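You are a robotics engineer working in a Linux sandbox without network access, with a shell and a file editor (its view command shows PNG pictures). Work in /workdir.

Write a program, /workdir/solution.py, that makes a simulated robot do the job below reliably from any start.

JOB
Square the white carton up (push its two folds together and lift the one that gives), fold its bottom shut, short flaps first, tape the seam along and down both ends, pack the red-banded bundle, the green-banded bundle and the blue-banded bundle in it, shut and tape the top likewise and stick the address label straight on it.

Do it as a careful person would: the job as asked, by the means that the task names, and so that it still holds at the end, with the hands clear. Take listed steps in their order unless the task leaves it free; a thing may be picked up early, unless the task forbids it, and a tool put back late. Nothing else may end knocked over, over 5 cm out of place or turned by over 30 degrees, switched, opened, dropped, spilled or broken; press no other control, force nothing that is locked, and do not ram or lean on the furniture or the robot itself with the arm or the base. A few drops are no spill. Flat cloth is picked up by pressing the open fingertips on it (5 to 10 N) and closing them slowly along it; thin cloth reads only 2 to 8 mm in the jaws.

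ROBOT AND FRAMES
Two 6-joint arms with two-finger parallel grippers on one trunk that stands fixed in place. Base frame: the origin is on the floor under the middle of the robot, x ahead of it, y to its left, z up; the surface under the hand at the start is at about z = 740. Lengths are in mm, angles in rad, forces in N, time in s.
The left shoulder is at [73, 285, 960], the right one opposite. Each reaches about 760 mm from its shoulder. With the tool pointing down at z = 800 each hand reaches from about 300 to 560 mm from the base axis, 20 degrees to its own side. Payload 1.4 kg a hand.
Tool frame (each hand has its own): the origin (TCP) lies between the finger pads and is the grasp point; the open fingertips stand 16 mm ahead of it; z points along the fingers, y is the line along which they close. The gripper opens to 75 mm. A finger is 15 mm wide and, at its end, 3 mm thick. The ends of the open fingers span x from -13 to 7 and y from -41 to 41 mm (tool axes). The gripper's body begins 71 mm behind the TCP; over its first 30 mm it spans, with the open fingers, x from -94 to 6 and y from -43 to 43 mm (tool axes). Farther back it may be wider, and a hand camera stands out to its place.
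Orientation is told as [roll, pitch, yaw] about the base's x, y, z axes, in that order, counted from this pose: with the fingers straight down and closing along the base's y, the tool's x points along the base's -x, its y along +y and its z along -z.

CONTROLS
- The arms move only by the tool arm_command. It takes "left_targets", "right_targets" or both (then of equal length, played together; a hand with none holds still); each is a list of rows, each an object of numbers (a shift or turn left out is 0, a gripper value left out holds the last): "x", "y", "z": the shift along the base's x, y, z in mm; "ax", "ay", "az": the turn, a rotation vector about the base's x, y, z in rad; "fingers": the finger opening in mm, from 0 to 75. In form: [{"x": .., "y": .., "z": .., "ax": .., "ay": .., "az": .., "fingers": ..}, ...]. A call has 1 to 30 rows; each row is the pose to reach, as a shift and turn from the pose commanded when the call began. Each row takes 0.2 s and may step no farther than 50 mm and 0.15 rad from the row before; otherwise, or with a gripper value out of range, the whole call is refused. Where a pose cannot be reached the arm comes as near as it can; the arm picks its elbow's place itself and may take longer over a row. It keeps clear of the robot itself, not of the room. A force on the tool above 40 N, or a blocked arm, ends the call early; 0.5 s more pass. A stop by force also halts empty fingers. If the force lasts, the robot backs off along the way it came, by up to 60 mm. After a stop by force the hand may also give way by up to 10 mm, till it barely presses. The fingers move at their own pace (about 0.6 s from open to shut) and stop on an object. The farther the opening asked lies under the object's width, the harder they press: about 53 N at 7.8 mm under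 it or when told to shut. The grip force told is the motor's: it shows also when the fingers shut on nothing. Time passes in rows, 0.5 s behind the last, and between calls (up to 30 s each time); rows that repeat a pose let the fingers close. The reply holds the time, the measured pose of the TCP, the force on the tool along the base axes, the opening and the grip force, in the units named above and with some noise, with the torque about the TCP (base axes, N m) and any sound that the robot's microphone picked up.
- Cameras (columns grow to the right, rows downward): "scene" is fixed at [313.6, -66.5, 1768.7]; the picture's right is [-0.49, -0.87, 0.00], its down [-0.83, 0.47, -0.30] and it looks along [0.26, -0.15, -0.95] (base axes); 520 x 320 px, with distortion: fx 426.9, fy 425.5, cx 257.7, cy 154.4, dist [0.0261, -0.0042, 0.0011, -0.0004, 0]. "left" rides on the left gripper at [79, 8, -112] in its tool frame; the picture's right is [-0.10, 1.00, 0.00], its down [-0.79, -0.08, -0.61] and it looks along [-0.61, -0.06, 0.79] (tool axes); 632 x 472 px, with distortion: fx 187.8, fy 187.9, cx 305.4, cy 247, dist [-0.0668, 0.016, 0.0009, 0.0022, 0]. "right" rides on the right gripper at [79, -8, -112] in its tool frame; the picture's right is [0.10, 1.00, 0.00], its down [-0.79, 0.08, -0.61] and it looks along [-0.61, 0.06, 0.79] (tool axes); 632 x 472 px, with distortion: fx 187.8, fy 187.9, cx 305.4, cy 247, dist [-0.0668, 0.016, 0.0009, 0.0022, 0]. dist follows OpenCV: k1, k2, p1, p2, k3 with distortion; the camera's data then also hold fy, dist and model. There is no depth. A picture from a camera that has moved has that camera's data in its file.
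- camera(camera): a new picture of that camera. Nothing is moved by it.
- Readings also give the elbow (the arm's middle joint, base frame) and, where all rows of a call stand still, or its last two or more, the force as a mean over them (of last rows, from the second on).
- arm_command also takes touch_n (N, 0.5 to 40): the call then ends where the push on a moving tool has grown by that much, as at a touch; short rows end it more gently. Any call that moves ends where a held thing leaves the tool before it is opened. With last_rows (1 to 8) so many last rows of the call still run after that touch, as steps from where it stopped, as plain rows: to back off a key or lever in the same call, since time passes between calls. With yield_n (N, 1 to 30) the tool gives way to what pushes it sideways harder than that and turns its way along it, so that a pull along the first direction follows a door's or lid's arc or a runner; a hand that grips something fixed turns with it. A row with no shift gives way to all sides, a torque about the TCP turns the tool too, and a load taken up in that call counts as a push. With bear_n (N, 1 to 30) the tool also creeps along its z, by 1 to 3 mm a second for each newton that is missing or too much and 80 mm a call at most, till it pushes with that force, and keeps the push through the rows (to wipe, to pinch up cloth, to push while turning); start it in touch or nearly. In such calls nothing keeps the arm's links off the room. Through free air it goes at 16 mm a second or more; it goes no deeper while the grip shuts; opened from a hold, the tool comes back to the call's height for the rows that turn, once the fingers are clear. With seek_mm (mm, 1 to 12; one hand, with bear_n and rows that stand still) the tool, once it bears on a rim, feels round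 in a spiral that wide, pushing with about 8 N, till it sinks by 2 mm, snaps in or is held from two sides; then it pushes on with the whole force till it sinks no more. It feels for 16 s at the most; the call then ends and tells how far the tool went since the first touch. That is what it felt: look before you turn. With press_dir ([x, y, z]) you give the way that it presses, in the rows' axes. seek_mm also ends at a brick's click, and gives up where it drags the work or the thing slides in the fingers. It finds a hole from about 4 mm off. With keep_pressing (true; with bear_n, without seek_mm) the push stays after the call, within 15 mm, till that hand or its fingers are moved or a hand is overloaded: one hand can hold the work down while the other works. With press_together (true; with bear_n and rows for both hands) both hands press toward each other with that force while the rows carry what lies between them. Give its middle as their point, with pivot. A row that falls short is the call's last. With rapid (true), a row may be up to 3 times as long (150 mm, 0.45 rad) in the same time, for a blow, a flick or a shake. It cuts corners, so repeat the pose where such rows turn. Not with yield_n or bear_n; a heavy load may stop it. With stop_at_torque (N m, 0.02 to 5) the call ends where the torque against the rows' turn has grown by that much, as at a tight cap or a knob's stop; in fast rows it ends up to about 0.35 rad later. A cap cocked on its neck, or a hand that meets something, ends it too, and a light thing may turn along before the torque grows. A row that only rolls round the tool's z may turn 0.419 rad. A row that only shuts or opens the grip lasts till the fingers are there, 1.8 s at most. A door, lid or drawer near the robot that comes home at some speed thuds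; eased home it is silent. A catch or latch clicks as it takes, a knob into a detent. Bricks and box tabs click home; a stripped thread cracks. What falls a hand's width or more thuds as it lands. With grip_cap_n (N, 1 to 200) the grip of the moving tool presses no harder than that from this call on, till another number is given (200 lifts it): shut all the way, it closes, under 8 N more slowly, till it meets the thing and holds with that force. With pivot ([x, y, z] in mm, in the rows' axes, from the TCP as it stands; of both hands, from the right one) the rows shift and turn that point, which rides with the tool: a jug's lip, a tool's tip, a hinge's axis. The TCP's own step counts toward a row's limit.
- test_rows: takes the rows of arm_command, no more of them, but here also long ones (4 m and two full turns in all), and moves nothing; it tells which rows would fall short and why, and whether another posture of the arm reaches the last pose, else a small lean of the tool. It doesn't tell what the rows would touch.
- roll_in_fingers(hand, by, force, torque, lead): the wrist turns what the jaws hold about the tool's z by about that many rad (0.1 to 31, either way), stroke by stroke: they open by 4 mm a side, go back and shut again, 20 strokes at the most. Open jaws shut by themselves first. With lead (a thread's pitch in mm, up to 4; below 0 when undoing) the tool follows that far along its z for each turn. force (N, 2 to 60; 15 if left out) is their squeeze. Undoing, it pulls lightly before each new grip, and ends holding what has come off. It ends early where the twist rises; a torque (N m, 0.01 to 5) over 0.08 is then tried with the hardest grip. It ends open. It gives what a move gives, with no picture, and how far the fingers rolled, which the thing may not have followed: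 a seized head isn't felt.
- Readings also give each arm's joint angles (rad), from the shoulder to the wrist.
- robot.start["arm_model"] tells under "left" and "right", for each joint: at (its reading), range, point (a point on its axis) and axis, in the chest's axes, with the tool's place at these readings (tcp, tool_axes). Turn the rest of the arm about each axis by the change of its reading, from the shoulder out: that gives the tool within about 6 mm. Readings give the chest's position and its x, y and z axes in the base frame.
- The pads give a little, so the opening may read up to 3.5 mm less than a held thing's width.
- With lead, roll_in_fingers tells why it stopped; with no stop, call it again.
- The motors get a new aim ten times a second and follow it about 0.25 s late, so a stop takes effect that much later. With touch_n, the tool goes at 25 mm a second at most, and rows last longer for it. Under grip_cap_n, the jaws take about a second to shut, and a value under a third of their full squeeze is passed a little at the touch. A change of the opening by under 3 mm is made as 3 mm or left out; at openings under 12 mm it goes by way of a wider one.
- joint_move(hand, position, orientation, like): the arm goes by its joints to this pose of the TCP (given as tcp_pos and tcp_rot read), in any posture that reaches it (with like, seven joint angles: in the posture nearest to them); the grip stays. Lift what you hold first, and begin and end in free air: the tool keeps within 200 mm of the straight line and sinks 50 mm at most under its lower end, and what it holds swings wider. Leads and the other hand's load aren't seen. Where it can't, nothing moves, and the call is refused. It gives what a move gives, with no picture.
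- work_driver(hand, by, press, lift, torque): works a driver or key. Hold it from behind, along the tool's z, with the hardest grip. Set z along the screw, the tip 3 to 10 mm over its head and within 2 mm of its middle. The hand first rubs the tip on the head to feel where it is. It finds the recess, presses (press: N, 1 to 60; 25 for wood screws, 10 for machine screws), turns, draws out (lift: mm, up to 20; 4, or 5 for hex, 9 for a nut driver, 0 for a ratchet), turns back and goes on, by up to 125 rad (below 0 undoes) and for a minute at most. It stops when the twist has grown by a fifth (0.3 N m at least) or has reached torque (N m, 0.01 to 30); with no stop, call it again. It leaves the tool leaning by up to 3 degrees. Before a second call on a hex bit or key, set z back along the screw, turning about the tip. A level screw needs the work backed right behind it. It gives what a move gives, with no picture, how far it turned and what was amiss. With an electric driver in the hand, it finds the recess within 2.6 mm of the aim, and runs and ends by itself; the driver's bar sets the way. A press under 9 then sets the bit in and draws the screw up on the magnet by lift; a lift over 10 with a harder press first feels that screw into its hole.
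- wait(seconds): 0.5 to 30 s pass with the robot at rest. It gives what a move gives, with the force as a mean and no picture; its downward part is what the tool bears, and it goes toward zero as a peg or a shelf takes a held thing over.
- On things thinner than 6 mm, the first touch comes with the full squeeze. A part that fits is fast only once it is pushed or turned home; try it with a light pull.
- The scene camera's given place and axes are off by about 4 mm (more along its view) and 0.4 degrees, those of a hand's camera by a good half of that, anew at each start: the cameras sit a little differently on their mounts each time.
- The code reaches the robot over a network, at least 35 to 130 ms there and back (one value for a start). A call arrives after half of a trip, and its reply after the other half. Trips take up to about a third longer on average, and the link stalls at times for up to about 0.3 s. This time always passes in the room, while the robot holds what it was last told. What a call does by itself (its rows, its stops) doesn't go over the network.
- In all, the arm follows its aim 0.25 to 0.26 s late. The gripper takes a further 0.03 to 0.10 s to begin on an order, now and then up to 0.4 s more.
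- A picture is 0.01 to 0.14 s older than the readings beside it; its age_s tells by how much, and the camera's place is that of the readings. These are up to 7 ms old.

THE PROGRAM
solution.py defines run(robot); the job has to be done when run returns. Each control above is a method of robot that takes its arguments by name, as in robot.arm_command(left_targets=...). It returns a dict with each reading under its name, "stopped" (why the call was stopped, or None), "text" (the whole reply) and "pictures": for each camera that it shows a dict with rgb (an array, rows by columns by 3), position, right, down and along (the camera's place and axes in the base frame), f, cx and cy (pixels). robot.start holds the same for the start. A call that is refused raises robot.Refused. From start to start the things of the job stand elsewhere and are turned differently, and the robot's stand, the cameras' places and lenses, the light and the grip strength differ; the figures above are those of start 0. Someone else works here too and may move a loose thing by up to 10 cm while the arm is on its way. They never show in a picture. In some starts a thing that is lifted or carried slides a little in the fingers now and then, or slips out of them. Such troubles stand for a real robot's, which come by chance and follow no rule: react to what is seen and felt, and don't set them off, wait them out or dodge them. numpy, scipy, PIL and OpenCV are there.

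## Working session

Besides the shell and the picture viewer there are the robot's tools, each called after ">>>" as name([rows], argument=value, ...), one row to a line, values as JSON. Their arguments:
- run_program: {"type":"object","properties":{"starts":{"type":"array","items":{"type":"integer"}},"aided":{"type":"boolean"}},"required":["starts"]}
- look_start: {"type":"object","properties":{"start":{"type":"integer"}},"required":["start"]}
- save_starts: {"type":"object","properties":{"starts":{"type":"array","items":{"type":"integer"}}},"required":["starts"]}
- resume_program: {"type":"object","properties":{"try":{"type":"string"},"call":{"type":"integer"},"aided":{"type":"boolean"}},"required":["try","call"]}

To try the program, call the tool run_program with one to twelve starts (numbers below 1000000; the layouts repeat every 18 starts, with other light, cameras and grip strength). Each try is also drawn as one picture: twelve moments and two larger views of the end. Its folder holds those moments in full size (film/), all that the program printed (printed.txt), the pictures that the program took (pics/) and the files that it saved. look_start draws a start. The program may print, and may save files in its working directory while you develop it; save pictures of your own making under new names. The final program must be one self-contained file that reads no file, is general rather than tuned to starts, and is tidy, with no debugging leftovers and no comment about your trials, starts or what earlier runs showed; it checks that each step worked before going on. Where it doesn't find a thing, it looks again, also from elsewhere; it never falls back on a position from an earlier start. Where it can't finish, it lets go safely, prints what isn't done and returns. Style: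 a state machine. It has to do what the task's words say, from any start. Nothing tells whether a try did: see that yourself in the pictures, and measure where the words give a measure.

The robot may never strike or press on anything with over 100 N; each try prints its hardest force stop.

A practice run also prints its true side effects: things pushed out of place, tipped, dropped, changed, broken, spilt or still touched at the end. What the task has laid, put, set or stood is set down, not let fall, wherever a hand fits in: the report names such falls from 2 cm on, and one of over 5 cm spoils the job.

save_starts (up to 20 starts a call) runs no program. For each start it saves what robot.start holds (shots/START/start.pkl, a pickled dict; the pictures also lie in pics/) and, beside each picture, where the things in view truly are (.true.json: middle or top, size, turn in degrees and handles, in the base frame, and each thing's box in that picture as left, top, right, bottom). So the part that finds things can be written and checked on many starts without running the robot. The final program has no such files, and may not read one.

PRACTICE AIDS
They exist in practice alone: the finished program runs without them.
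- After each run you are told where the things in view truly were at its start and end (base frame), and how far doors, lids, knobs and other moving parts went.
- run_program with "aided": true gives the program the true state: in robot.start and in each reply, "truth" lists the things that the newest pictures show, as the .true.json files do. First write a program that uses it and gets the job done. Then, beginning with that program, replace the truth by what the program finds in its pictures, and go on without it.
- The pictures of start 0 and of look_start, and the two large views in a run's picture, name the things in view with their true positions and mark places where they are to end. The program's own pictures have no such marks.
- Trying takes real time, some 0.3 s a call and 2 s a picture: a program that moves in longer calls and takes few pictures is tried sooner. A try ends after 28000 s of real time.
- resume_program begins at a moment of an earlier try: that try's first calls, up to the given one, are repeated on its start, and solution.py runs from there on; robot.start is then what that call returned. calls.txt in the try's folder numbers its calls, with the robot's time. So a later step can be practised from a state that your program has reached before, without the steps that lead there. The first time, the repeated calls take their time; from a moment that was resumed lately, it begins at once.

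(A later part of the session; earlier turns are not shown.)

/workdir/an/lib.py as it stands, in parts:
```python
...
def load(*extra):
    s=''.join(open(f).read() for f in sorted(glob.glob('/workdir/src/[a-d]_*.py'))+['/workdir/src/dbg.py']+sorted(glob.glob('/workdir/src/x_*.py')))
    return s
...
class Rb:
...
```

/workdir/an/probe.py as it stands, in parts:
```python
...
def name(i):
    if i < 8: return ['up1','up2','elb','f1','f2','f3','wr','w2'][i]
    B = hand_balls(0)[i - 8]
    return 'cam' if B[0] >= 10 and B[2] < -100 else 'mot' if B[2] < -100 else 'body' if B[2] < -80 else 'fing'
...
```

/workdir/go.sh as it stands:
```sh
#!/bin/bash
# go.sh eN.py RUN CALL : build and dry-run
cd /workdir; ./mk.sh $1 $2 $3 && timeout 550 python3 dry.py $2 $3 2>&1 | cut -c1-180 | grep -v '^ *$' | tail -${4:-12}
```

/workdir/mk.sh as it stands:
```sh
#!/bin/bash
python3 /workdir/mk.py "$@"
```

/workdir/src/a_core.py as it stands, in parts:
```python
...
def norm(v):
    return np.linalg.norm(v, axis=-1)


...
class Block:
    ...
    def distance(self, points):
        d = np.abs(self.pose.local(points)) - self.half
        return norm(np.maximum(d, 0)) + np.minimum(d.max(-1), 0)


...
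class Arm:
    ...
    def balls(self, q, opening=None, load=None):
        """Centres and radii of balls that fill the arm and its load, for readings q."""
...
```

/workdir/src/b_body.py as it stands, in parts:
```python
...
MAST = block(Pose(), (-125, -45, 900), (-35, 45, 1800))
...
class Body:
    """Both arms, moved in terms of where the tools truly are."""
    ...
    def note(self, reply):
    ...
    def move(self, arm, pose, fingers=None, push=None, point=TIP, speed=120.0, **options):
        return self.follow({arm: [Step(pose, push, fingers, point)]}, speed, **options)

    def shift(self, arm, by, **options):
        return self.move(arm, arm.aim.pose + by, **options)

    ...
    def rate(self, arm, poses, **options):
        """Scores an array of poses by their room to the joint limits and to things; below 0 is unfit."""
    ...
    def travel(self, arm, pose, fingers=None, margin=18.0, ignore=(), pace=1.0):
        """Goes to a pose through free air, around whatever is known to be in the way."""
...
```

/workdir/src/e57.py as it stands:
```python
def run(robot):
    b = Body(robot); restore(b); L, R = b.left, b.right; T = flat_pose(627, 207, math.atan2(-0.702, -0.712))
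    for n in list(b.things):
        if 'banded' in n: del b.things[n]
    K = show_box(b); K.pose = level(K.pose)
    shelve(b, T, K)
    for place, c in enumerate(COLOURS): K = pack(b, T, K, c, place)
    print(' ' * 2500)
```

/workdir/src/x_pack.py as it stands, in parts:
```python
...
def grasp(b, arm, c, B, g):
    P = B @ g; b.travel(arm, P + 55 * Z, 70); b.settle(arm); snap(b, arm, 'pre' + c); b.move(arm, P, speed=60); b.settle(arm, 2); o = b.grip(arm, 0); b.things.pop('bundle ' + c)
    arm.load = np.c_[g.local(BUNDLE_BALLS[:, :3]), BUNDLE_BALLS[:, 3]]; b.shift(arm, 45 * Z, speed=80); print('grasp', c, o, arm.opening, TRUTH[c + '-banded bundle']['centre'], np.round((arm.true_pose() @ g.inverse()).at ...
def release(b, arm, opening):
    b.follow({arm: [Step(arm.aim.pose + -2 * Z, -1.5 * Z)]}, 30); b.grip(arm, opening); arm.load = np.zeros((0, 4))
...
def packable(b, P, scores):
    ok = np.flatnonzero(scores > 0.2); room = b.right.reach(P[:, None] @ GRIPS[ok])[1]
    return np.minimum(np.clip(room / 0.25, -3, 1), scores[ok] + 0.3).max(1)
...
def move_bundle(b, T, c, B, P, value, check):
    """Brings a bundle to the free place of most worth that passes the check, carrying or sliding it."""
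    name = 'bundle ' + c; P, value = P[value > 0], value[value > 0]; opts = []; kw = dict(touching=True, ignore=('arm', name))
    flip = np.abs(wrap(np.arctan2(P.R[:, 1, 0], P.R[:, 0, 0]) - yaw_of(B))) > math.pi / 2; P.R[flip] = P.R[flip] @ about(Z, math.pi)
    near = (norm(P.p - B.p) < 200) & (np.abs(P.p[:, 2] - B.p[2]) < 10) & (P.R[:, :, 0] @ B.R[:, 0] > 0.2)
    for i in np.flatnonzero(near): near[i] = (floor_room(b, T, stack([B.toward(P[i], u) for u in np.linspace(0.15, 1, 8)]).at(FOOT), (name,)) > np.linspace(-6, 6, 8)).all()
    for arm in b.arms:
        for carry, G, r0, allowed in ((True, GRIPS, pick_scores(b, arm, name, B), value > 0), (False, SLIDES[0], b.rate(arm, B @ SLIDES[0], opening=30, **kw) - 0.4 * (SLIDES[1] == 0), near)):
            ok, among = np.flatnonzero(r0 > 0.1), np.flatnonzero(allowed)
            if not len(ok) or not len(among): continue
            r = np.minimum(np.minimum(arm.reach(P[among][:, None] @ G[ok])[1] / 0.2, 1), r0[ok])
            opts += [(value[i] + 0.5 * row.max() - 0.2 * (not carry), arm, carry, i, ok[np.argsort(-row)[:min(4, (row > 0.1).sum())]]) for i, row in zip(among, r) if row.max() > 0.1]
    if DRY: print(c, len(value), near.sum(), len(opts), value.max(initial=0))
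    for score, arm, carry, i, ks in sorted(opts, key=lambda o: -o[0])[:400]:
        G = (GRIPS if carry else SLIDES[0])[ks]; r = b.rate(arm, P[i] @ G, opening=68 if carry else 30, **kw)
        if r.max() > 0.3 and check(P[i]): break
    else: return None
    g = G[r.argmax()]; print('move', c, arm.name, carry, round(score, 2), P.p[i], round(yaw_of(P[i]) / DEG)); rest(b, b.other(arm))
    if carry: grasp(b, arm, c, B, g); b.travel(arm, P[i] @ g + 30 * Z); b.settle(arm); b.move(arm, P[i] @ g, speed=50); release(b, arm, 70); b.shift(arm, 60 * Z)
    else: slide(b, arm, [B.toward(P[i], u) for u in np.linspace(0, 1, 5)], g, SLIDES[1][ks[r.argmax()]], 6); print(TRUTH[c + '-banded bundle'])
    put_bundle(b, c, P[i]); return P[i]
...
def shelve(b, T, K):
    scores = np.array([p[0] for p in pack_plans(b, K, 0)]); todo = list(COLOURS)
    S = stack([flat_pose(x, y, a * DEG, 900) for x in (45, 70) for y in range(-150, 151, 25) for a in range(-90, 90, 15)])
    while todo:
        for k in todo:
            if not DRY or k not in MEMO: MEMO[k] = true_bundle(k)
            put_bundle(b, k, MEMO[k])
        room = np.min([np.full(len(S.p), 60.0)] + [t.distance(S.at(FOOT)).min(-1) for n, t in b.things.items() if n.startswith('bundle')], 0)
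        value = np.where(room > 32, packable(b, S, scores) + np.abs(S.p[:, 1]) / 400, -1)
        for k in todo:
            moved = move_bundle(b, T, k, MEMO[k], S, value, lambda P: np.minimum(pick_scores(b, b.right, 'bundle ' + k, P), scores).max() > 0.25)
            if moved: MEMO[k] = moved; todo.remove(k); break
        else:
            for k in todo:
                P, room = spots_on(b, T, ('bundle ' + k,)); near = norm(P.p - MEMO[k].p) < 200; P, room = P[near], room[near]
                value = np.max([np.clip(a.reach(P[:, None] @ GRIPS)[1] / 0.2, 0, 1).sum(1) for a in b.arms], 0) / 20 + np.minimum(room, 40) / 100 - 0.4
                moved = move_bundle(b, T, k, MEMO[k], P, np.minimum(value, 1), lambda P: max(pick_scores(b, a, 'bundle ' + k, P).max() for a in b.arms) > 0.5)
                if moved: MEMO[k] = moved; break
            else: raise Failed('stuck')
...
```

```bash
cd /workdir; for f in e49 e50 e51 e52 e53 e55 e56; do echo "#### $f"; cat src/$f.py; done; sed -n '/def absorb/,$p' src/x_fold.py | head -30
```

```text
#### e49
def run(robot):
    b = Body(robot); restore(b); L, R = b.left, b.right
    K = show_box(b); K.pose = level(K.pose)
    arm, g, goal = plan_hold(b, K, [('front', -1), ('back', -1)], [s2(455, -150, -88)], [L, R]); take(b, K, arm, g)
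    K = bring(b, K, arm, g, goal); K.pose = level(K.pose); home(b, L); home(b, R); show_box(b, 'home')
    K = short_iron(b, K, R, 'right', -1); K.pose = level(K.pose); home(b, R)
    K = short_iron(b, K, L, 'left', -1); K.pose = level(K.pose)
    print(' ' * 2500)
#### e50
def run(robot):
    b = Body(robot); restore(b); L, R = b.left, b.right
    K = show_box(b); K.pose = level(K.pose)
    K = short_iron(b, K, L, 'left', -1); K.pose = level(K.pose); home(b, L); show_box(b)
    K = short_iron(b, K, R, 'right', -1); K.pose = level(K.pose); home(b, R); show_box(b)
    print(' ' * 2500)
#### e51
def run(robot):
    b = Body(robot); restore(b); L, R = b.left, b.right
    K = show_box(b); K.pose = level(K.pose); t = -K.pose.R[:, 0]; F = Pose(K.pose.p + 50.5 * Z, axes(Z, x=t)); y = F.R[:, 1]
    def hold(h, V, yaw=0, roll=-8):
        P, pt = heel_pose(F.at([5, -18, h]), t, 0, 59, yaw, roll); return Step(P, -V * Z, 0, pt)
    drop(b, K); print([round(float(b.rate(R, stack([hold(h, 0, yaw, roll).pose for h in (0, 90)]), opening=0).min()), 2) for yaw in (0, -10) for roll in (-15, 0, 15)]); put(b, K)
    b.travel(R, hold(90, 0).pose, 0); b.settle(R)
    drive(b, R, [hold(*x) for x in ((45, 1), (30, 5), (15, 8), (2, 11), (0, 12))], F, 'abcde', first=9)
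    def bar(side, phi, V, roll, inward=0):
        n = -K.wall(side, -1).R[:, 2]; sg = np.sign(n @ y)
        spot = K.flap(side, -1, phi * DEG).at([0, FLAP, BOARD]) + 92 * t + inward * n
        return Step(bar_pose(spot, -t, 1, 8, -sg * roll), V * (0.12 * n - Z), 75, bar_point(1))
    S = [bar('front', *x) for x in ((0, 3, 12), (0, 7, 12), (12, 9, 12), (25, 9.5, 10), (40, 9, 8), (55, 8.5, 5), (70, 8, 2), (82, 8, 0))]
    print('normal', np.round(S[0].pose.R[:, 1] @ F.R, 2))
    b.travel(L, S[0].pose + 25 * Z, 75); b.settle(L)
    drive(b, L, S[:5], F, (0, 0, 12, 25, 40)); snap(b, L, 'l0')
    b.follow({R: [hold(10, 0), Step(hold(60, 0).pose + -30 * t), Step(hold(110, 0).pose + -80 * t)]}, 80); show_box(b, 'R off')
    drive(b, L, S[5:], F, (55, 70, 82), first=0)
    b.follow({L: [Step(S[5].pose), Step(S[4].pose + 45 * Z)]}, 80); show_box(b, 'L off')
    S = [bar('back', *x, 25) for x in ((0, 3, 12), (0, 7, 12), (12, 9, 12), (25, 9.5, 8), (38, 10, 0))] + [Step(bar_pose(F.at([92, 0, h]), -t, 1, 8), -V * Z, 75, bar_point(1)) for h, V in ((45, 11), (25, 12), (3, 12))]
    b.move(L, S[0].pose + 25 * Z); b.settle(L)
    drive(b, L, S, F, (0, 0, 12, 25, 38, 'a', 'b', 'c'), first=9)
    print(' ' * 2500)
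#### e52
def run(robot):
    b = Body(robot); restore(b); L, R = b.left, b.right
    K = show_box(b); K.pose = level(K.pose); t = -K.pose.R[:, 0]; F = Pose(K.pose.p + 50.5 * Z, axes(Z, x=t)); y = F.R[:, 1]
    def tips(h, V):
        P, pt = heel_pose(F.at([-65, 32, h]), t, -14, 0, 0, -8); return Step(P, -V * Z, 0, pt)
    b.travel(R, tips(30, 0).pose, 0); b.settle(R); drive(b, R, [tips(4, 3), tips(4, 11)], F, 'ab', first=9)
    def bar(side, phi, V, roll, inward=0):
        n = -K.wall(side, -1).R[:, 2]; sg = np.sign(n @ y)
        spot = K.flap(side, -1, phi * DEG).at([0, FLAP, BOARD]) + 88 * t + inward * n
        return Step(bar_pose(spot, -t, 1, 8, -sg * roll), V * (0.12 * n - Z), 75, bar_point(1))
    S = [bar('back', *x) for x in ((0, 3, 12), (0, 7, 12), (12, 9, 12), (25, 9.5, 10), (40, 8.5, 8), (55, 7, 5), (70, 6.5, 2), (90, 8, 0), (90, 12, 0))]
    b.follow({L: [Step(L.true_pose()), Step(L.true_pose() + 100 * Z), Step(S[0].pose + 25 * Z)]}, 100); b.settle(L); show_box(b, 'over')
    drive(b, L, S, F, (0, 0, 12, 25, 40, 55, 70, 90, 90), first=9)
    b.follow({R: [tips(4, 0), tips(50, 0)]}, 80); show_box(b, 'R off'); snap(b, R, 'r0')
    G = true_gun(); g = gun_grip(-80, 0); P = G @ g; pt = g.local(ROLLER); print(R.reach(P))
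    b.travel(R, P + 70 * Z, 70); b.settle(R); snap(b, R, 'r1'); b.things.pop('red tape gun'); b.move(R, P, speed=50); b.settle(R); snap(b, R, 'r2'); b.grip(R, 0); print('o', R.opening)
    R.load = np.c_[g.local(GUN_BALLS[:, :3]), GUN_BALLS[:, 3]]; R.weight = (4.0, g.local([0, -8, 0])); b.shift(R, 60 * Z, speed=60); snap(b, R, 'r3')
    K = show_box(b); K.pose = level(K.pose); t = -K.pose.R[:, 0]; c = K.pose.p + 53.5 * Z; F = Pose(c, axes(Z, x=t))
    b.travel(R, gun_pose(c - 150 * t - 45 * Z, t, 85) @ g); b.settle(R); brief(b, R, F, pt); snap(b, R, 'r4'); snap(b, L, 'l4'); snap(b, 'scene', 's4'); gun_truth(b)
    print(' ' * 2500)
#### e53
def run(robot):
    b = Body(robot); restore(b); L, R = b.left, b.right
    K = show_box(b); K.pose = level(K.pose); g = Pose([-6, -3, 0]) @ gun_grip(-80, 0)
    tape(b, K, g)
    G = flat_pose(199, -571, -15 * DEG, 769) @ Pose([31.4, 6.2, 0]); P = G @ gun_grip(-80, 0); b.travel(R, P + 50 * Z, pace=0.8); b.move(R, P + 1 * Z, speed=40); R.weight = (0, TIP); b.move(R, P); b.grip(R, 70); R.load = np.zeros((0, 4)); b.shift(R, 80 * Z); gun_truth(b)
    b.things['red tape gun'] = block(G, (-195, -70, -29), (125, 57, 29)); home(b, R); snap(b, R, 'r2'); snap(b, L, 'l2'); show_box(b)
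    print(' ' * 2500)
#### e55
def run(robot):
    b = Body(robot); restore(b); L, R = b.left, b.right
    K = show_box(b); K.pose = level(K.pose); g = Pose([-6, -3, 0]) @ gun_grip(-80, 0)
    pt = g.local(ROLLER); t = K.pose.R[:, 0] * np.sign(K.pose.R[1, 0]); F = Pose(K.pose.p + 53.5 * Z, axes(Z, x=t)); d = MEMO['d']
    def G(s, h, a): return gun_pose(F.at(d + [s, 0, h]), t, a) @ g
    def go(*rows):
        b.follow({R: [Step(G(s, h, a), ft * t - fz * Z, point=pt) for s, h, a, ft, fz in rows]}, 45); K2 = true_box(b); print(BASE + b.calls, rows[-1], np.round(F.local(K2.pose.p)), end=''); brief(b, R, F, pt)
    pass
    park(b)
    for a in (5, 15, 22, 28, 34, 40, 50): go((125.5, -66, a, 0, 0)); snap(b, R, f'a{a}')
    go((150, -66, 50, 0, 0)); snap(b, R, 'b0'); go((200, -66, 30, 0, 0)); snap(b, R, 'b1'); snap(b, L, 'b2'); snap(b, 'scene', 'b3')
    print(' ' * 2500)
#### e56
def run(robot):
    b = Body(robot); restore(b); L, R = b.left, b.right; b.things['mast'] = MAST
    K = show_box(b); K.pose = level(K.pose)
    G = flat_pose(199, -571, -15 * DEG, 769) @ Pose([31.4, 6.2, 0]); P = G @ Pose([-6, -3, 0]) @ gun_grip(-80, 0); b.travel(R, P + 50 * Z, pace=0.8); b.settle(R); b.move(R, P + 1 * Z, speed=40); R.weight = (0, TIP); b.move(R, P); b.grip(R, 70); R.load = np.zeros((0, 4)); b.shift(R, 80 * Z); gun_truth(b)
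    b.things['red tape gun'] = block(G, (-195, -70, -29), (125, 57, 29))
    K = flip(b, K, flat_pose(450, -140, -90 * DEG, TABLE + 53.5)); snap(b, L, 'l0'); snap(b, R, 'r0')
    print(' ' * 2500)
def absorb(b, arm, gain=0.7):
    limit = np.array([.05, .05, .05, .15, .15, .1])
    arm.trim = np.clip(arm.trim + gain * (arm.reach(arm.aim.pose)[0] - arm.reach(arm.true_pose())[0]), -limit, limit)
def push_pair(b, K, sides, end, angles, r=58, moment=350, places=(0, 0)):
    P = {}; b.away = b.__dict__.get('away') or {a: K.wall(s).R[:, 2] for a, s in zip(b.arms, sides)}
    for arm, side, other, s in zip(b.arms, sides, sides[::-1], places): P[arm] = push_plan(b, arm, K, side, end, angles, other, r, s=s)
    del b.away
    for arm in b.arms: p, f = P[arm][0]; b.travel(arm, p + 15 * f.R[:, 2], 0); b.settle(arm)
    for k, phi in enumerate(angles):
        b.follow({a: [Step(P[a][k][0], -P[a][k][1].R[:, 2] * np.clip((phi - K.angles[s, end] / DEG) / 25, 0, 1) * moment / r)] for a, s in zip(b.arms, sides)}, 60); K2 = show_box(b, phi)
        print('      ', *[np.round(K2.flap(s, end).local(a.true_pose().at(TIP))) for a, s in zip(b.arms, sides)], *[np.round(-a.force @ K2.flap(s, end).R) for a, s in zip(b.arms, sides)], *[np.round(norm(a.true_pose().p - a.aim.pose.p)) for a in b.arms])
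        for a in b.arms: absorb(b, a)
    return P
def home(b, arm): b.travel(arm, Pose([330, 150 if arm is b.left else -420, 1010], READ_UPRIGHT))
def park(b): b.travel(b.left, Pose([380, 260, 1210], axes([1, -0.3, -0.6], x=-Z)))
def fork_pose(K, side, end, turn_, s, height, opening, gap=1.0):
    """Jaws astride a wall, the outer finger beside it; height of the tips over the crease."""
    W = K.wall(side, end); R = W.R @ turn_
    return Pose(W.at([s, 46.5 + height, BOARD + gap - opening / 2]) - R @ TIP, R)
def crease(b, K, arm, side, end):
    opts = []; K2 = K.folded({(side, end): 170 * DEG}); K0 = K2.at(Pose()); drop(b, K)
    for tau in (-15, -8, 0, 8, 15):
        for sg in (1, -1):
            T = about(Z, tau * DEG) @ axes(-Y, y=sg * Z)
            for s in range(-50, 51, 5):
                P = stack([fork_pose(K, side, end, T, s, h, o) for h, o in ((40, 55), (-28, 40), (-28, 14))])
                others = [t for n, t in K2.blocks().items() if side not in n]; B = hand_balls(40); c = P[1:].at(B[:, :3])
                room = np.min([(t.distance(c) - B[:, 3]).min() for t in others]); opts.append((min(b.rate(arm, P, opening=40).min(), room / 10), tau, s, T, room))
    r, tau, s, T, room = max(opts, key=lambda o: o[0]); print('crease', round(r, 2), tau, s, round(room)); put(b, K)
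    b.travel(arm, fork_pose(K, side, end, T, s, 45, 55, 4), 55); b.settle(arm)
```

```bash
cd /workdir; python3 - <<'E'
s=open('src/x_pack.py').read()
s=s.replace("b.travel(arm, P + 55 * Z, 70)","b.travel(arm, P + 45 * Z, 70)").replace("release(b, arm, 70); b.shift(arm, 60 * Z)","release(b, arm, 70); b.move(arm, P[i] @ g + 45 * Z)")
s=s.replace("r = b.rate(arm, P[i] @ G, opening=68 if carry else 30, **kw)\n","r = np.min([b.rate(arm, P[i] @ G + h * Z, opening=68 if carry else 30, **kw) for h in (0, 45)], 0)\n")
s=s.replace("packable(b, S, scores) + np.abs(S.p[:, 1]) / 400","packable(b, S, scores) + np.abs(S.p[:, 1]) / 800")
open('src/x_pack.py','w').write(s)
E
time ./go.sh e57.py 072 305 190 | cut -c1-170 | grep -v '^   [lr] \|box'
```

```text
state of call 303
red 312 0 0 1.0508595608151325
green 312 0 190 1.0508595608151325
move green left True 1.32 [ 45. 150. 900.] -45
grasp green 0.0 0.0 [615.0, 103.0, 757.0] [615. 103. 802.]
red 177 0 0 1.0508595608151325
blue 177 0 0 1.0508595608151325
red 7 0 0 0.4107776996201066
blue 60 28 25 1.0
move blue left False 0.71 [575.  75. 740.] -150
{'name': 'blue-banded bundle', 'centre': [664.0, 22.0, 757.0], 'size': [98.0, 55.0, 34.0], 'yaw': -132.0, 'tilt': 0, 'foot_top_z': [740.0, 774.0]}
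red 177 0 0 1.0508595608151325
blue 177 0 198 1.0508595608151325
move blue left True 1.45 [  45. -150.  900.] 150
grasp blue 0.0 0.0 [664.0, 22.0, 757.0] [575.  75. 802.]
red 55 0 0 0.9258595608151325
red 56 47 28 0.45744794763356744
move red left False 0.49 [575.  50. 740.] 120
{'name': 'red-banded bundle', 'centre': [722.0, 73.0, 757.0], 'size': [98.0, 55.0, 34.0], 'yaw': 138.0, 'tilt': 0, 'foot_top_z': [740.0, 774.0]}
red 55 0 52 0.9258595608151325
move red left True 1.39 [ 45. -25. 900.] 120
grasp red 0.0 0.0 [722.0, 73.0, 757.0] [575.  50. 802.]
pack red 0.52 4
grasp red 0.0 0.0 [722.0, 73.0, 757.0] [ 45. -25. 962.]
[-239.11  261.48  -35.27] 138.0 0
pack green 0.56 40
grasp green 0.0 0.0 [615.0, 103.0, 757.0] [ 45. 150. 962.]
[-260.88  152.51  -35.72] 42.0 0
pack blue 0.76 18
grasp blue 0.0 0.0 [664.0, 22.0, 757.0] [  45. -150.  962.]
[-183.84  207.53  -35.48] -132.0 0
real	0m8.986s
user	0m8.824s
sys	0m0.236s
```

>>> resume_program(try="072_start1", call=305, aided=true)

```text
start 1: the program crashed; ended at 680 s after 92 calls; force stops 0; side effects: bundle blue is still touched; blue-banded bundle was let fall 4 cm into its place; picture: runs/073_start1/film.png
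truly, at the start (base frame, mm): red-banded bundle middle [689.0, 39.0, 757.0], turned 144.0 degrees; white carton inside top [359.0, -190.0, 818.0], turned -107.0 degrees; green-banded bundle middle [497.0, -15.0, 757.0], turned 33.0 degrees; blue-banded bundle middle [592.0, -75.0, 757.0], turned -135.0 degrees; address label middle [763.0, -82.0, 815.0], turned -155.0 degrees; white carton left bottom flap middle [331.0, -145.0, 748.0], turned to 0.0 degrees (shut 90.0, open 0.0); white carton front bottom flap middle [317.0, -177.0, 742.0], turned to 0.0 degrees (shut 90.0, open 0.0); white carton left wall middle [412.0, -169.0, 748.0], turned to 2.0 degrees (shut 90.0, open 0.0); white carton back bottom flap middle [274.0, -321.0, 751.0], turned to 0.0 degrees (shut 90.0, open 0.0); white carton back wall middle [359.0, -346.0, 751.0], turned to 178.0 degrees (shut 90.0, open 0.0); white carton left top flap middle [494.0, -193.0, 748.0], turned to 0.0 degrees (shut 90.0, open 0.0); white carton front top flap middle [487.0, -228.0, 742.0], turned to 0.0 degrees (shut 90.0, open 0.0); white carton back top flap middle [444.0, -372.0, 751.0], turned to 0.0 degrees (shut 90.0, open 0.0); red tape gun middle [199.0, -571.0, 769.0], turned -15.0 degrees; carton leaflet middle [647.0, -493.0, 873.0], turned -129.0 degrees
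truly, at the end (base frame, mm): white carton middle [523.0, -153.0, 792.0], turned -96.0 degrees; red-banded bundle middle [467.0, -162.0, 763.0], turned -95.0 degrees; white carton inside top [446.0, -144.0, 748.0], turned -96.0 degrees; green-banded bundle middle [588.0, 140.0, 757.0], turned 18.0 degrees; blue-banded bundle middle [43.0, -148.0, 873.0], turned 159.0 degrees; address label middle [763.0, -82.0, 815.0], turned -155.0 degrees; white carton back top flap middle [371.0, -142.0, 882.0], turned to 0.6 degrees (shut 90.0, open 0.0); white carton front top flap middle [523.0, -153.0, 881.0], turned to 1.3 degrees (shut 90.0, open 0.0); white carton right top flap middle [434.0, -259.0, 878.0], turned to 0.1 degrees (shut 90.0, open 0.0); white carton left top flap middle [459.0, -37.0, 878.0], turned to 1.1 degrees (shut 90.0, open 0.0); white carton back wall middle [370.0, -142.0, 793.0], turned to 92.6 degrees (shut 90.0, open 0.0); white carton right wall middle [434.0, -259.0, 793.0], turned to 87.4 degrees (shut 90.0, open 0.0); white carton left wall middle [459.0, -37.0, 793.0], turned to 87.4 degrees (shut 90.0, open 0.0); white carton back bottom flap middle [407.0, -147.0, 742.0], turned to 89.7 degrees (shut 90.0, open 0.0); white carton front bottom flap middle [485.0, -149.0, 742.0], turned to 89.9 degrees (shut 90.0, open 0.0); white carton right bottom flap middle [436.0, -221.0, 746.0], turned to 89.7 degrees (shut 90.0, open 0.0)
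truly, parts that move: white carton left bottom flap turns from 90 (shut) to 0 (open) degrees: 0 at the start, 0 to 89.7 on the way, 89.7 at the end; white carton front bottom flap turns from 90 (shut) to 0 (open) degrees: 0 at the start, 0 to 90 on the way, 89.9 at the end; white carton left wall turns from 90 (shut) to 0 (open) degrees: 2 at the start, 2 to 87.4 on the way, 87.4 at the end; white carton back bottom flap turns from 90 (shut) to 0 (open) degrees: 0 at the start, 0 to 89.8 on the way, 89.7 at the end; white carton back wall turns from 90 (shut) to 0 (open) degrees: 178 at the start, 92.6 to 178 on the way, 92.6 at the end; white carton left top flap turns from 90 (shut) to 0 (open) degrees: 0 at the start, 0 to 1.1 on the way, 1.1 at the end; white carton front top flap turns from 90 (shut) to 0 (open) degrees: 0 at the start, 0 to 1.3 on the way, 1.3 at the end; white carton back top flap turns from 90 (shut) to 0 (open) degrees: 0 at the start, 0 to 0.6 on the way, 0.6 at the end
740.0, 774.0]}
move blue left True 1.3 [  45. -150.  900.] 150
grasp blue 54.7 54.7 [578.0, 65.0, 787.0] [573.  72. 778.]
move red left False 0.49 [575.  50. 740.] 120
{'name': 'red-banded bundle', 'centre': [668.0, 70.0, 757.0], 'size': [98.0, 55.0, 34.0], 'yaw': 143.0, 'tilt': 0, 'foot_top_z': [740.0, 774.0]}
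move red left True 1.07 [ 45. -25. 900.] 75
grasp red 54.3 54.3 [658.0, 70.0, 790.0] [661.  72. 787.]
pack red -0.99 18
grasp red 54.3 54.3 [45.0, -15.0, 914.0] [ 44. -15. 912.]
[388]1 box [ 446. -148.  793.] yaw -97 xz 0.00 zz 1.00 th 87 Lb90 Rb90 Fb90 Bb90 fit 3
   r [ 443. -146.  907.] off[-0. -0.  1.] F[ 0. -0. -1.]
[389]2 box [ 446. -148.  793.] yaw -97 xz 0.00 zz 1.00 th 87 Lb90 Rb90 Fb90 Bb90 fit 3
   r [ 443. -145.  868.] off[-0.  0.  2.] F[ 0. -1. -0.]
[390]3 box [ 446. -148.  793.] yaw -97 xz 0.00 zz 1.00 th 87 Lb90 Rb90 Fb90 Bb90 fit 3
   r [ 443. -146.  833.] off[ 0. -0.  2.] F[ 1. -0. -1.]
[391]4 box [ 446. -148.  793.] yaw -97 xz 0.00 zz 1.00 th 87 Lb90 Rb90 Fb90 Bb90 fit 3
   r [ 457. -146.  802.] off[1. 1. 4.] F[-1.  0. -0.]
[392]5 box [ 446. -148.  793.] yaw -97 xz 0.00 zz 1.00 th 87 Lb90 Rb90 Fb90 Bb90 fit 3
   r [ 474. -155.  768.] off[-1. -0.  4.] F[-2. -0. -1.]
[397] box [ 446. -148.  793.] yaw -97 xz 0.00 zz 1.00 th 87 Lb90? Rb90 Fb90 Bb90 fit 3
[ 11.39  22.23 -30.11] -95.0 3
pack green -2.87 1
Traceback (most recent call last):
  File "solution.py", line 1308, in run
    for place, c in enumerate(COLOURS): K = pack(b, T, K, c, place)
                                            ~~~~^^^^^^^^^^^^^^^^^^^
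  File "solution.py", line 1249, in pack
    k = r.argmax(); path = plans[k][1]; print('pack', c, round(r[k], 2), k); rest(b, b.left); grasp(b, R, c, B, GRIPS[k])
                                                                                              ~~~~~^^^^^^^^^^^^^^^^^^^^^^
  File "solution.py", line 1183, in grasp
    P = B @ g; b.travel(arm, P + 45 * Z, 70); b.settle(arm); snap(b, arm, 'pre' + c); b.move(arm, P, speed=60); b.settle(arm, 2); o = b.grip(arm, 0); b.things.pop('bundle ' + c)
               ~~~~~~~~^^^^^^^^^^^^^^^^^^^^^
  File "solution.py", line 517, in travel
    raise Failed(f'the {arm.name} arm cannot reach {np.round(pose.p)}')
<run_path>.Failed: the right arm cannot reach [569. 134. 808.]
```

```bash
cd /workdir; head -30 runs/073_start1/printed.txt | cut -c1-200
```

```text
[305] box [ 443. -146.  793.] yaw -94 xz -0.00 zz 1.00 th 87 Lb90 Rb90 Fb90 Bb90 fit 3
move green left True 1.33 [ 45. 150. 900.] -45
grasp green 0.0 0.0 [615.0, 103.0, 757.0] [610. 103. 779.]
SHORT 318 left  row 16 (row 16: the arm would meet the robot's body; short by 11.0 mm and 0.035 rad)
SHORT 319 left  row 1 (row 1: the arm would meet the robot's body; short by 8.0 mm and 0.035 rad)
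SHORT 322 left  row 1 (row 1: the arm would meet the robot's body; short by 21.0 mm and 0.087 rad)
move blue left False 0.71 [575.  75. 740.] -150
{'name': 'blue-banded bundle', 'centre': [587.0, 65.0, 757.0], 'size': [98.0, 55.0, 34.0], 'yaw': -152.0, 'tilt': 0, 'foot_top_z': [740.0, 774.0]}
move blue left True 1.3 [  45. -150.  900.] 150
grasp blue 54.7 54.7 [578.0, 65.0, 787.0] [573.  72. 778.]
move red left False 0.49 [575.  50. 740.] 120
{'name': 'red-banded bundle', 'centre': [668.0, 70.0, 757.0], 'size': [98.0, 55.0, 34.0], 'yaw': 143.0, 'tilt': 0, 'foot_top_z': [740.0, 774.0]}
move red left True 1.07 [ 45. -25. 900.] 75
grasp red 54.3 54.3 [658.0, 70.0, 790.0] [661.  72. 787.]
pack red -0.99 18
grasp red 54.3 54.3 [45.0, -15.0, 914.0] [ 44. -15. 912.]
[388]1 box [ 446. -148.  793.] yaw -97 xz 0.00 zz 1.00 th 87 Lb90 Rb90 Fb90 Bb90 fit 3
   r [ 443. -146.  907.] off[-0. -0.  1.] F[ 0. -0. -1.]
[389]2 box [ 446. -148.  793.] yaw -97 xz 0.00 zz 1.00 th 87 Lb90 Rb90 Fb90 Bb90 fit 3
   r [ 443. -145.  868.] off[-0.  0.  2.] F[ 0. -1. -0.]
[390]3 box [ 446. -148.  793.] yaw -97 xz 0.00 zz 1.00 th 87 Lb90 Rb90 Fb90 Bb90 fit 3
   r [ 443. -146.  833.] off[ 0. -0.  2.] F[ 1. -0. -1.]
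[391]4 box [ 446. -148.  793.] yaw -97 xz 0.00 zz 1.00 th 87 Lb90 Rb90 Fb90 Bb90 fit 3
   r [ 457. -146.  802.] off[1. 1. 4.] F[-1.  0. -0.]
[392]5 box [ 446. -148.  793.] yaw -97 xz 0.00 zz 1.00 th 87 Lb90 Rb90 Fb90 Bb90 fit 3
   r [ 474. -155.  768.] off[-1. -0.  4.] F[-2. -0. -1.]
[397] box [ 446. -148.  793.] yaw -97 xz 0.00 zz 1.00 th 87 Lb90? Rb90 Fb90 Bb90 fit 3
[ 11.39  22.23 -30.11] -95.0 3
pack green -2.87 1
Traceback (most recent call last):
```

View /workdir/runs/073_start1/film.png

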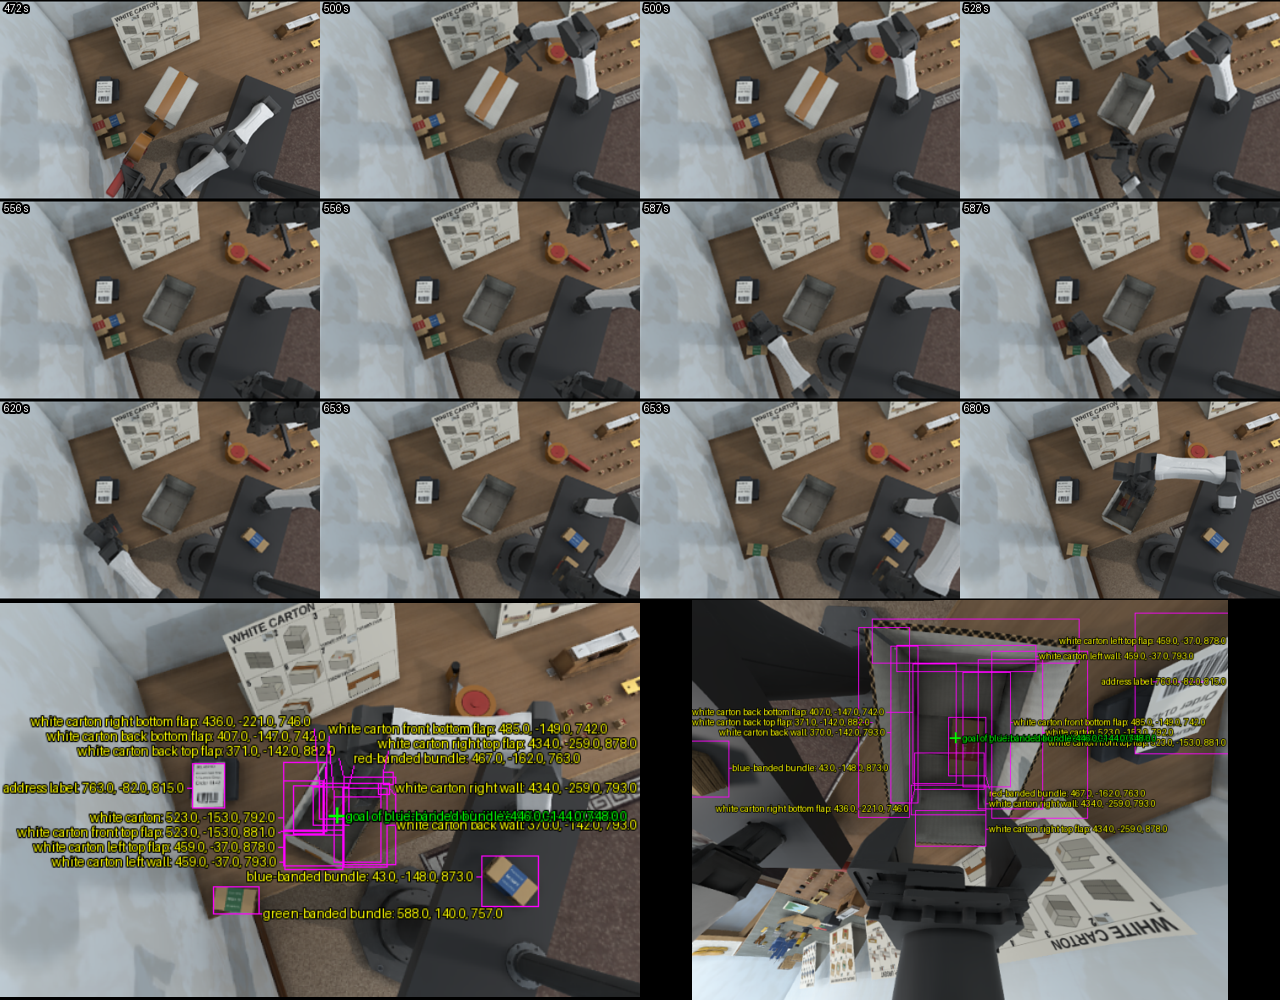

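```bash
cd /workdir; cat an/lib.py; cat > /tmp/a.py <<'E'
exec(open('/workdir/an/lib.py').read()); exec(load())
import pickle,glob
for n in range(18):
    s=pickle.load(open(f'shots/{n}/start.pkl','rb')); print(s['chest position'],end=' ')
print()
f=open('runs/073_start1/log.pkl','rb'); L=[]
while True:
    try: L.append(pickle.load(f))
    except EOFError: break
b=Body(Rb(1))
for i,l in enumerate(L):
    if 'left_tcp_pos' not in l: continue
    b.note(l)
    for a in b.arms:
        if a.read.p[0]<140 and a.read.p[2]<1000:
            c,r=a.balls(a.q,a.opening); own=norm(c[8:,None]-c[None,:5])-r[8:,None]-r[:5]
            base=norm((c[8:]-a.base)[:,:2])-r[8:]
            print(305+i,a.name[0],np.round(a.read.p),'own',round(own.min()),'base',round(base.min()),'mast',round((MAST.distance(c)-r).min()),np.round(a.q,2),[k for k in l if 'reach' in k])
E
python3 /tmp/a.py
```

```text
import glob,pickle,json,os,sys
os.environ['DRY']='1'
def load(*extra):
    s=''.join(open(f).read() for f in sorted(glob.glob('/workdir/src/[a-d]_*.py'))+['/workdir/src/dbg.py']+sorted(glob.glob('/workdir/src/x_*.py')))
    return s
def truth(n):
    return {t['name']:t for f in glob.glob(f'/workdir/shots/{n}/pics/*.true.json') for t in json.load(open(f))['things']}
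class Rb:
    def __init__(s,n=1): s.start=pickle.load(open(f'/workdir/shots/{n}/start.pkl','rb'))
os.makedirs('/tmp/dry',exist_ok=True); os.chdir('/tmp/dry')Traceback (most recent call last):
  File "/tmp/a.py", line 4, in <module>
    s=pickle.load(open(f'shots/{n}/start.pkl','rb')); print(s['chest position'],end=' ')
                  ~~~~^^^^^^^^^^^^^^^^^^^^^^^^^^^^^
FileNotFoundError: [Errno 2] No such file or directory: 'shots/0/start.pkl'
```

```bash
cd /workdir; sed -i "s#f'shots#f'/workdir/shots#; s#'runs/#'/workdir/runs/#" /tmp/a.py; python3 /tmp/a.py
```

```text
[-0.0, 0.0, 959.9] [0.1, 0.0, 960.0] [0.1, -0.0, 960.0] [0.1, -0.1, 960.0] [-0.2, -0.0, 960.0] [-0.1, -0.1, 960.0] [-0.2, -0.1, 960.0] [-0.1, -0.1, 960.1] [-0.0, -0.0, 959.9] [0.2, 0.1, 960.0] [0.1, -0.1, 959.9] [-0.1, 0.1, 959.9] [0.1, 0.1, 959.9] [-0.1, -0.2, 960.1] [0.0, -0.0, 960.0] [0.1, 0.0, 960.1] [0.1, -0.0, 960.1] [-0.0, 0.0, 960.0] 
SHORT 13 left  row 16 (row 16: the arm would meet the robot's body; short by 11.0 mm and 0.035 rad)
SHORT 14 left  row 1 (row 1: the arm would meet the robot's body; short by 8.0 mm and 0.035 rad)
SHORT 17 left  row 1 (row 1: the arm would meet the robot's body; short by 21.0 mm and 0.087 rad)
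340 l [  55. -171.  957.] own 73 base 392 mast 7 [1.71 0.56 1.25 1.02 2.16 1.17] []
341 l [  56. -171.  958.] own 73 base 391 mast 8 [1.71 0.56 1.24 1.03 2.16 1.16] []
342 l [  56. -170.  958.] own 73 base 391 mast 8 [1.71 0.56 1.24 1.03 2.17 1.16] []
343 l [  54. -170.  961.] own 73 base 391 mast 6 [1.71 0.55 1.24 1.04 2.17 1.16] []
344 l [  55. -169.  932.] own 78 base 390 mast 7 [1.71 0.55 1.36 0.92 2.17 1.17] []
345 l [  53. -166.  927.] own 78 base 387 mast 6 [1.71 0.55 1.37 0.91 2.16 1.16] []
346 l [  54. -166.  927.] own 78 base 387 mast 7 [1.71 0.55 1.37 0.91 2.16 1.16] []
347 l [  55. -168.  976.] own 71 base 387 mast 7 [1.71 0.53 1.21 1.07 2.17 1.16] []
365 l [ 43. -13. 958.] own 87 base 152 mast 23 [ 1.55 -0.25  2.22  0.53  1.39 -0.16] []
366 l [ 44. -13. 961.] own 87 base 151 mast 24 [ 1.55 -0.26  2.22  0.52  1.39 -0.16] []
367 l [ 42. -13. 962.] own 88 base 152 mast 21 [ 1.56 -0.27  2.23  0.52  1.39 -0.15] []
368 l [ 42. -13. 961.] own 88 base 152 mast 21 [ 1.56 -0.26  2.23  0.52  1.39 -0.15] []
369 l [ 43. -15. 932.] own 91 base 154 mast 22 [ 1.55 -0.23  2.32  0.38  1.39 -0.15] []
370 l [ 43. -10. 925.] own 91 base 149 mast 22 [ 1.55 -0.23  2.34  0.39  1.4  -0.16] []
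371 l [ 43. -10. 924.] own 91 base 149 mast 14 [ 1.55 -0.23  2.34  0.39  1.4  -0.16] []
372 l [ 43. -14. 974.] own 86 base 152 mast 14 [ 1.55 -0.27  2.18  0.56  1.39 -0.16] []
374 r [ 54. -25. 929.] own 65 base 171 mast 29 [1.55 0.2  1.81 1.14 1.56 0.23] []
375 r [ 48. -24. 924.] own 66 base 174 mast 24 [1.56 0.22 1.81 1.13 1.55 0.23] []
376 r [ 48. -23. 923.] own 66 base 175 mast 24 [1.56 0.23 1.8  1.13 1.55 0.24] []
377 r [ 48. -20. 924.] own 66 base 177 mast 24 [1.57 0.23 1.8  1.13 1.55 0.25] []
379 r [ 48. -19. 881.] own 73 base 178 mast 24 [1.56 0.28 1.92 0.96 1.55 0.24] []
380 r [ 48. -22. 879.] own 73 base 176 mast 24 [1.57 0.28 1.92 0.96 1.55 0.24] []
381 r [ 48. -22. 879.] own 73 base 176 mast 32 [1.57 0.28 1.92 0.96 1.55 0.24] []
382 r [ 49. -20. 920.] own 66 base 179 mast 33 [1.56 0.25 1.8  1.13 1.55 0.24] []
```

```bash
cd /workdir; sed -i 's/if a.read.p\[0\]<140 and a.read.p\[2\]<1000:/if a is b.left and 11<=i<=19:/' /tmp/a.py; python3 /tmp/a.py | tail -12
```

```text
316 l [637.  91. 791.] own 84 base 518 mast 246 [0.49 1.34 0.56 0.8  2.32 1.17] []
317 l [616.  95. 794.] own 75 base 513 mast 246 [0.48 1.37 0.44 1.   2.28 1.16] []
SHORT 13 left  row 16 (row 16: the arm would meet the robot's body; short by 11.0 mm and 0.035 rad)
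318 l [ 128.   54. 1009.] own 65 base 188 mast 15 [ 1.72 -0.17  1.98  1.27  2.48  1.39] ['left hand out of reach, approached as far as the arm can']
SHORT 14 left  row 1 (row 1: the arm would meet the robot's body; short by 8.0 mm and 0.035 rad)
319 l [ 127.   54. 1009.] own 65 base 188 mast 15 [ 1.73 -0.17  1.98  1.27  2.47  1.39] ['left hand out of reach, approached as far as the arm can']
320 l [ 125.   56. 1003.] own 65 base 186 mast 16 [ 1.72 -0.17  2.    1.26  2.46  1.39] []
321 l [ 124.   57. 1002.] own 65 base 178 mast 16 [ 1.72 -0.17  2.    1.26  2.45  1.39] []
SHORT 17 left  row 1 (row 1: the arm would meet the robot's body; short by 21.0 mm and 0.087 rad)
322 l [ 124.   57. 1002.] own 65 base 178 mast 16 [ 1.72 -0.17  2.    1.26  2.45  1.39] ['left hand out of reach, approached as far as the arm can']
323 l [643.  -4. 831.] own 88 base 491 mast 246 [0.47 1.23 0.65 0.49 1.56 0.07] []
324 l [645.  -4. 826.] own 87 base 492 mast 247 [0.47 1.26 0.59 0.52 1.57 0.07] []
```

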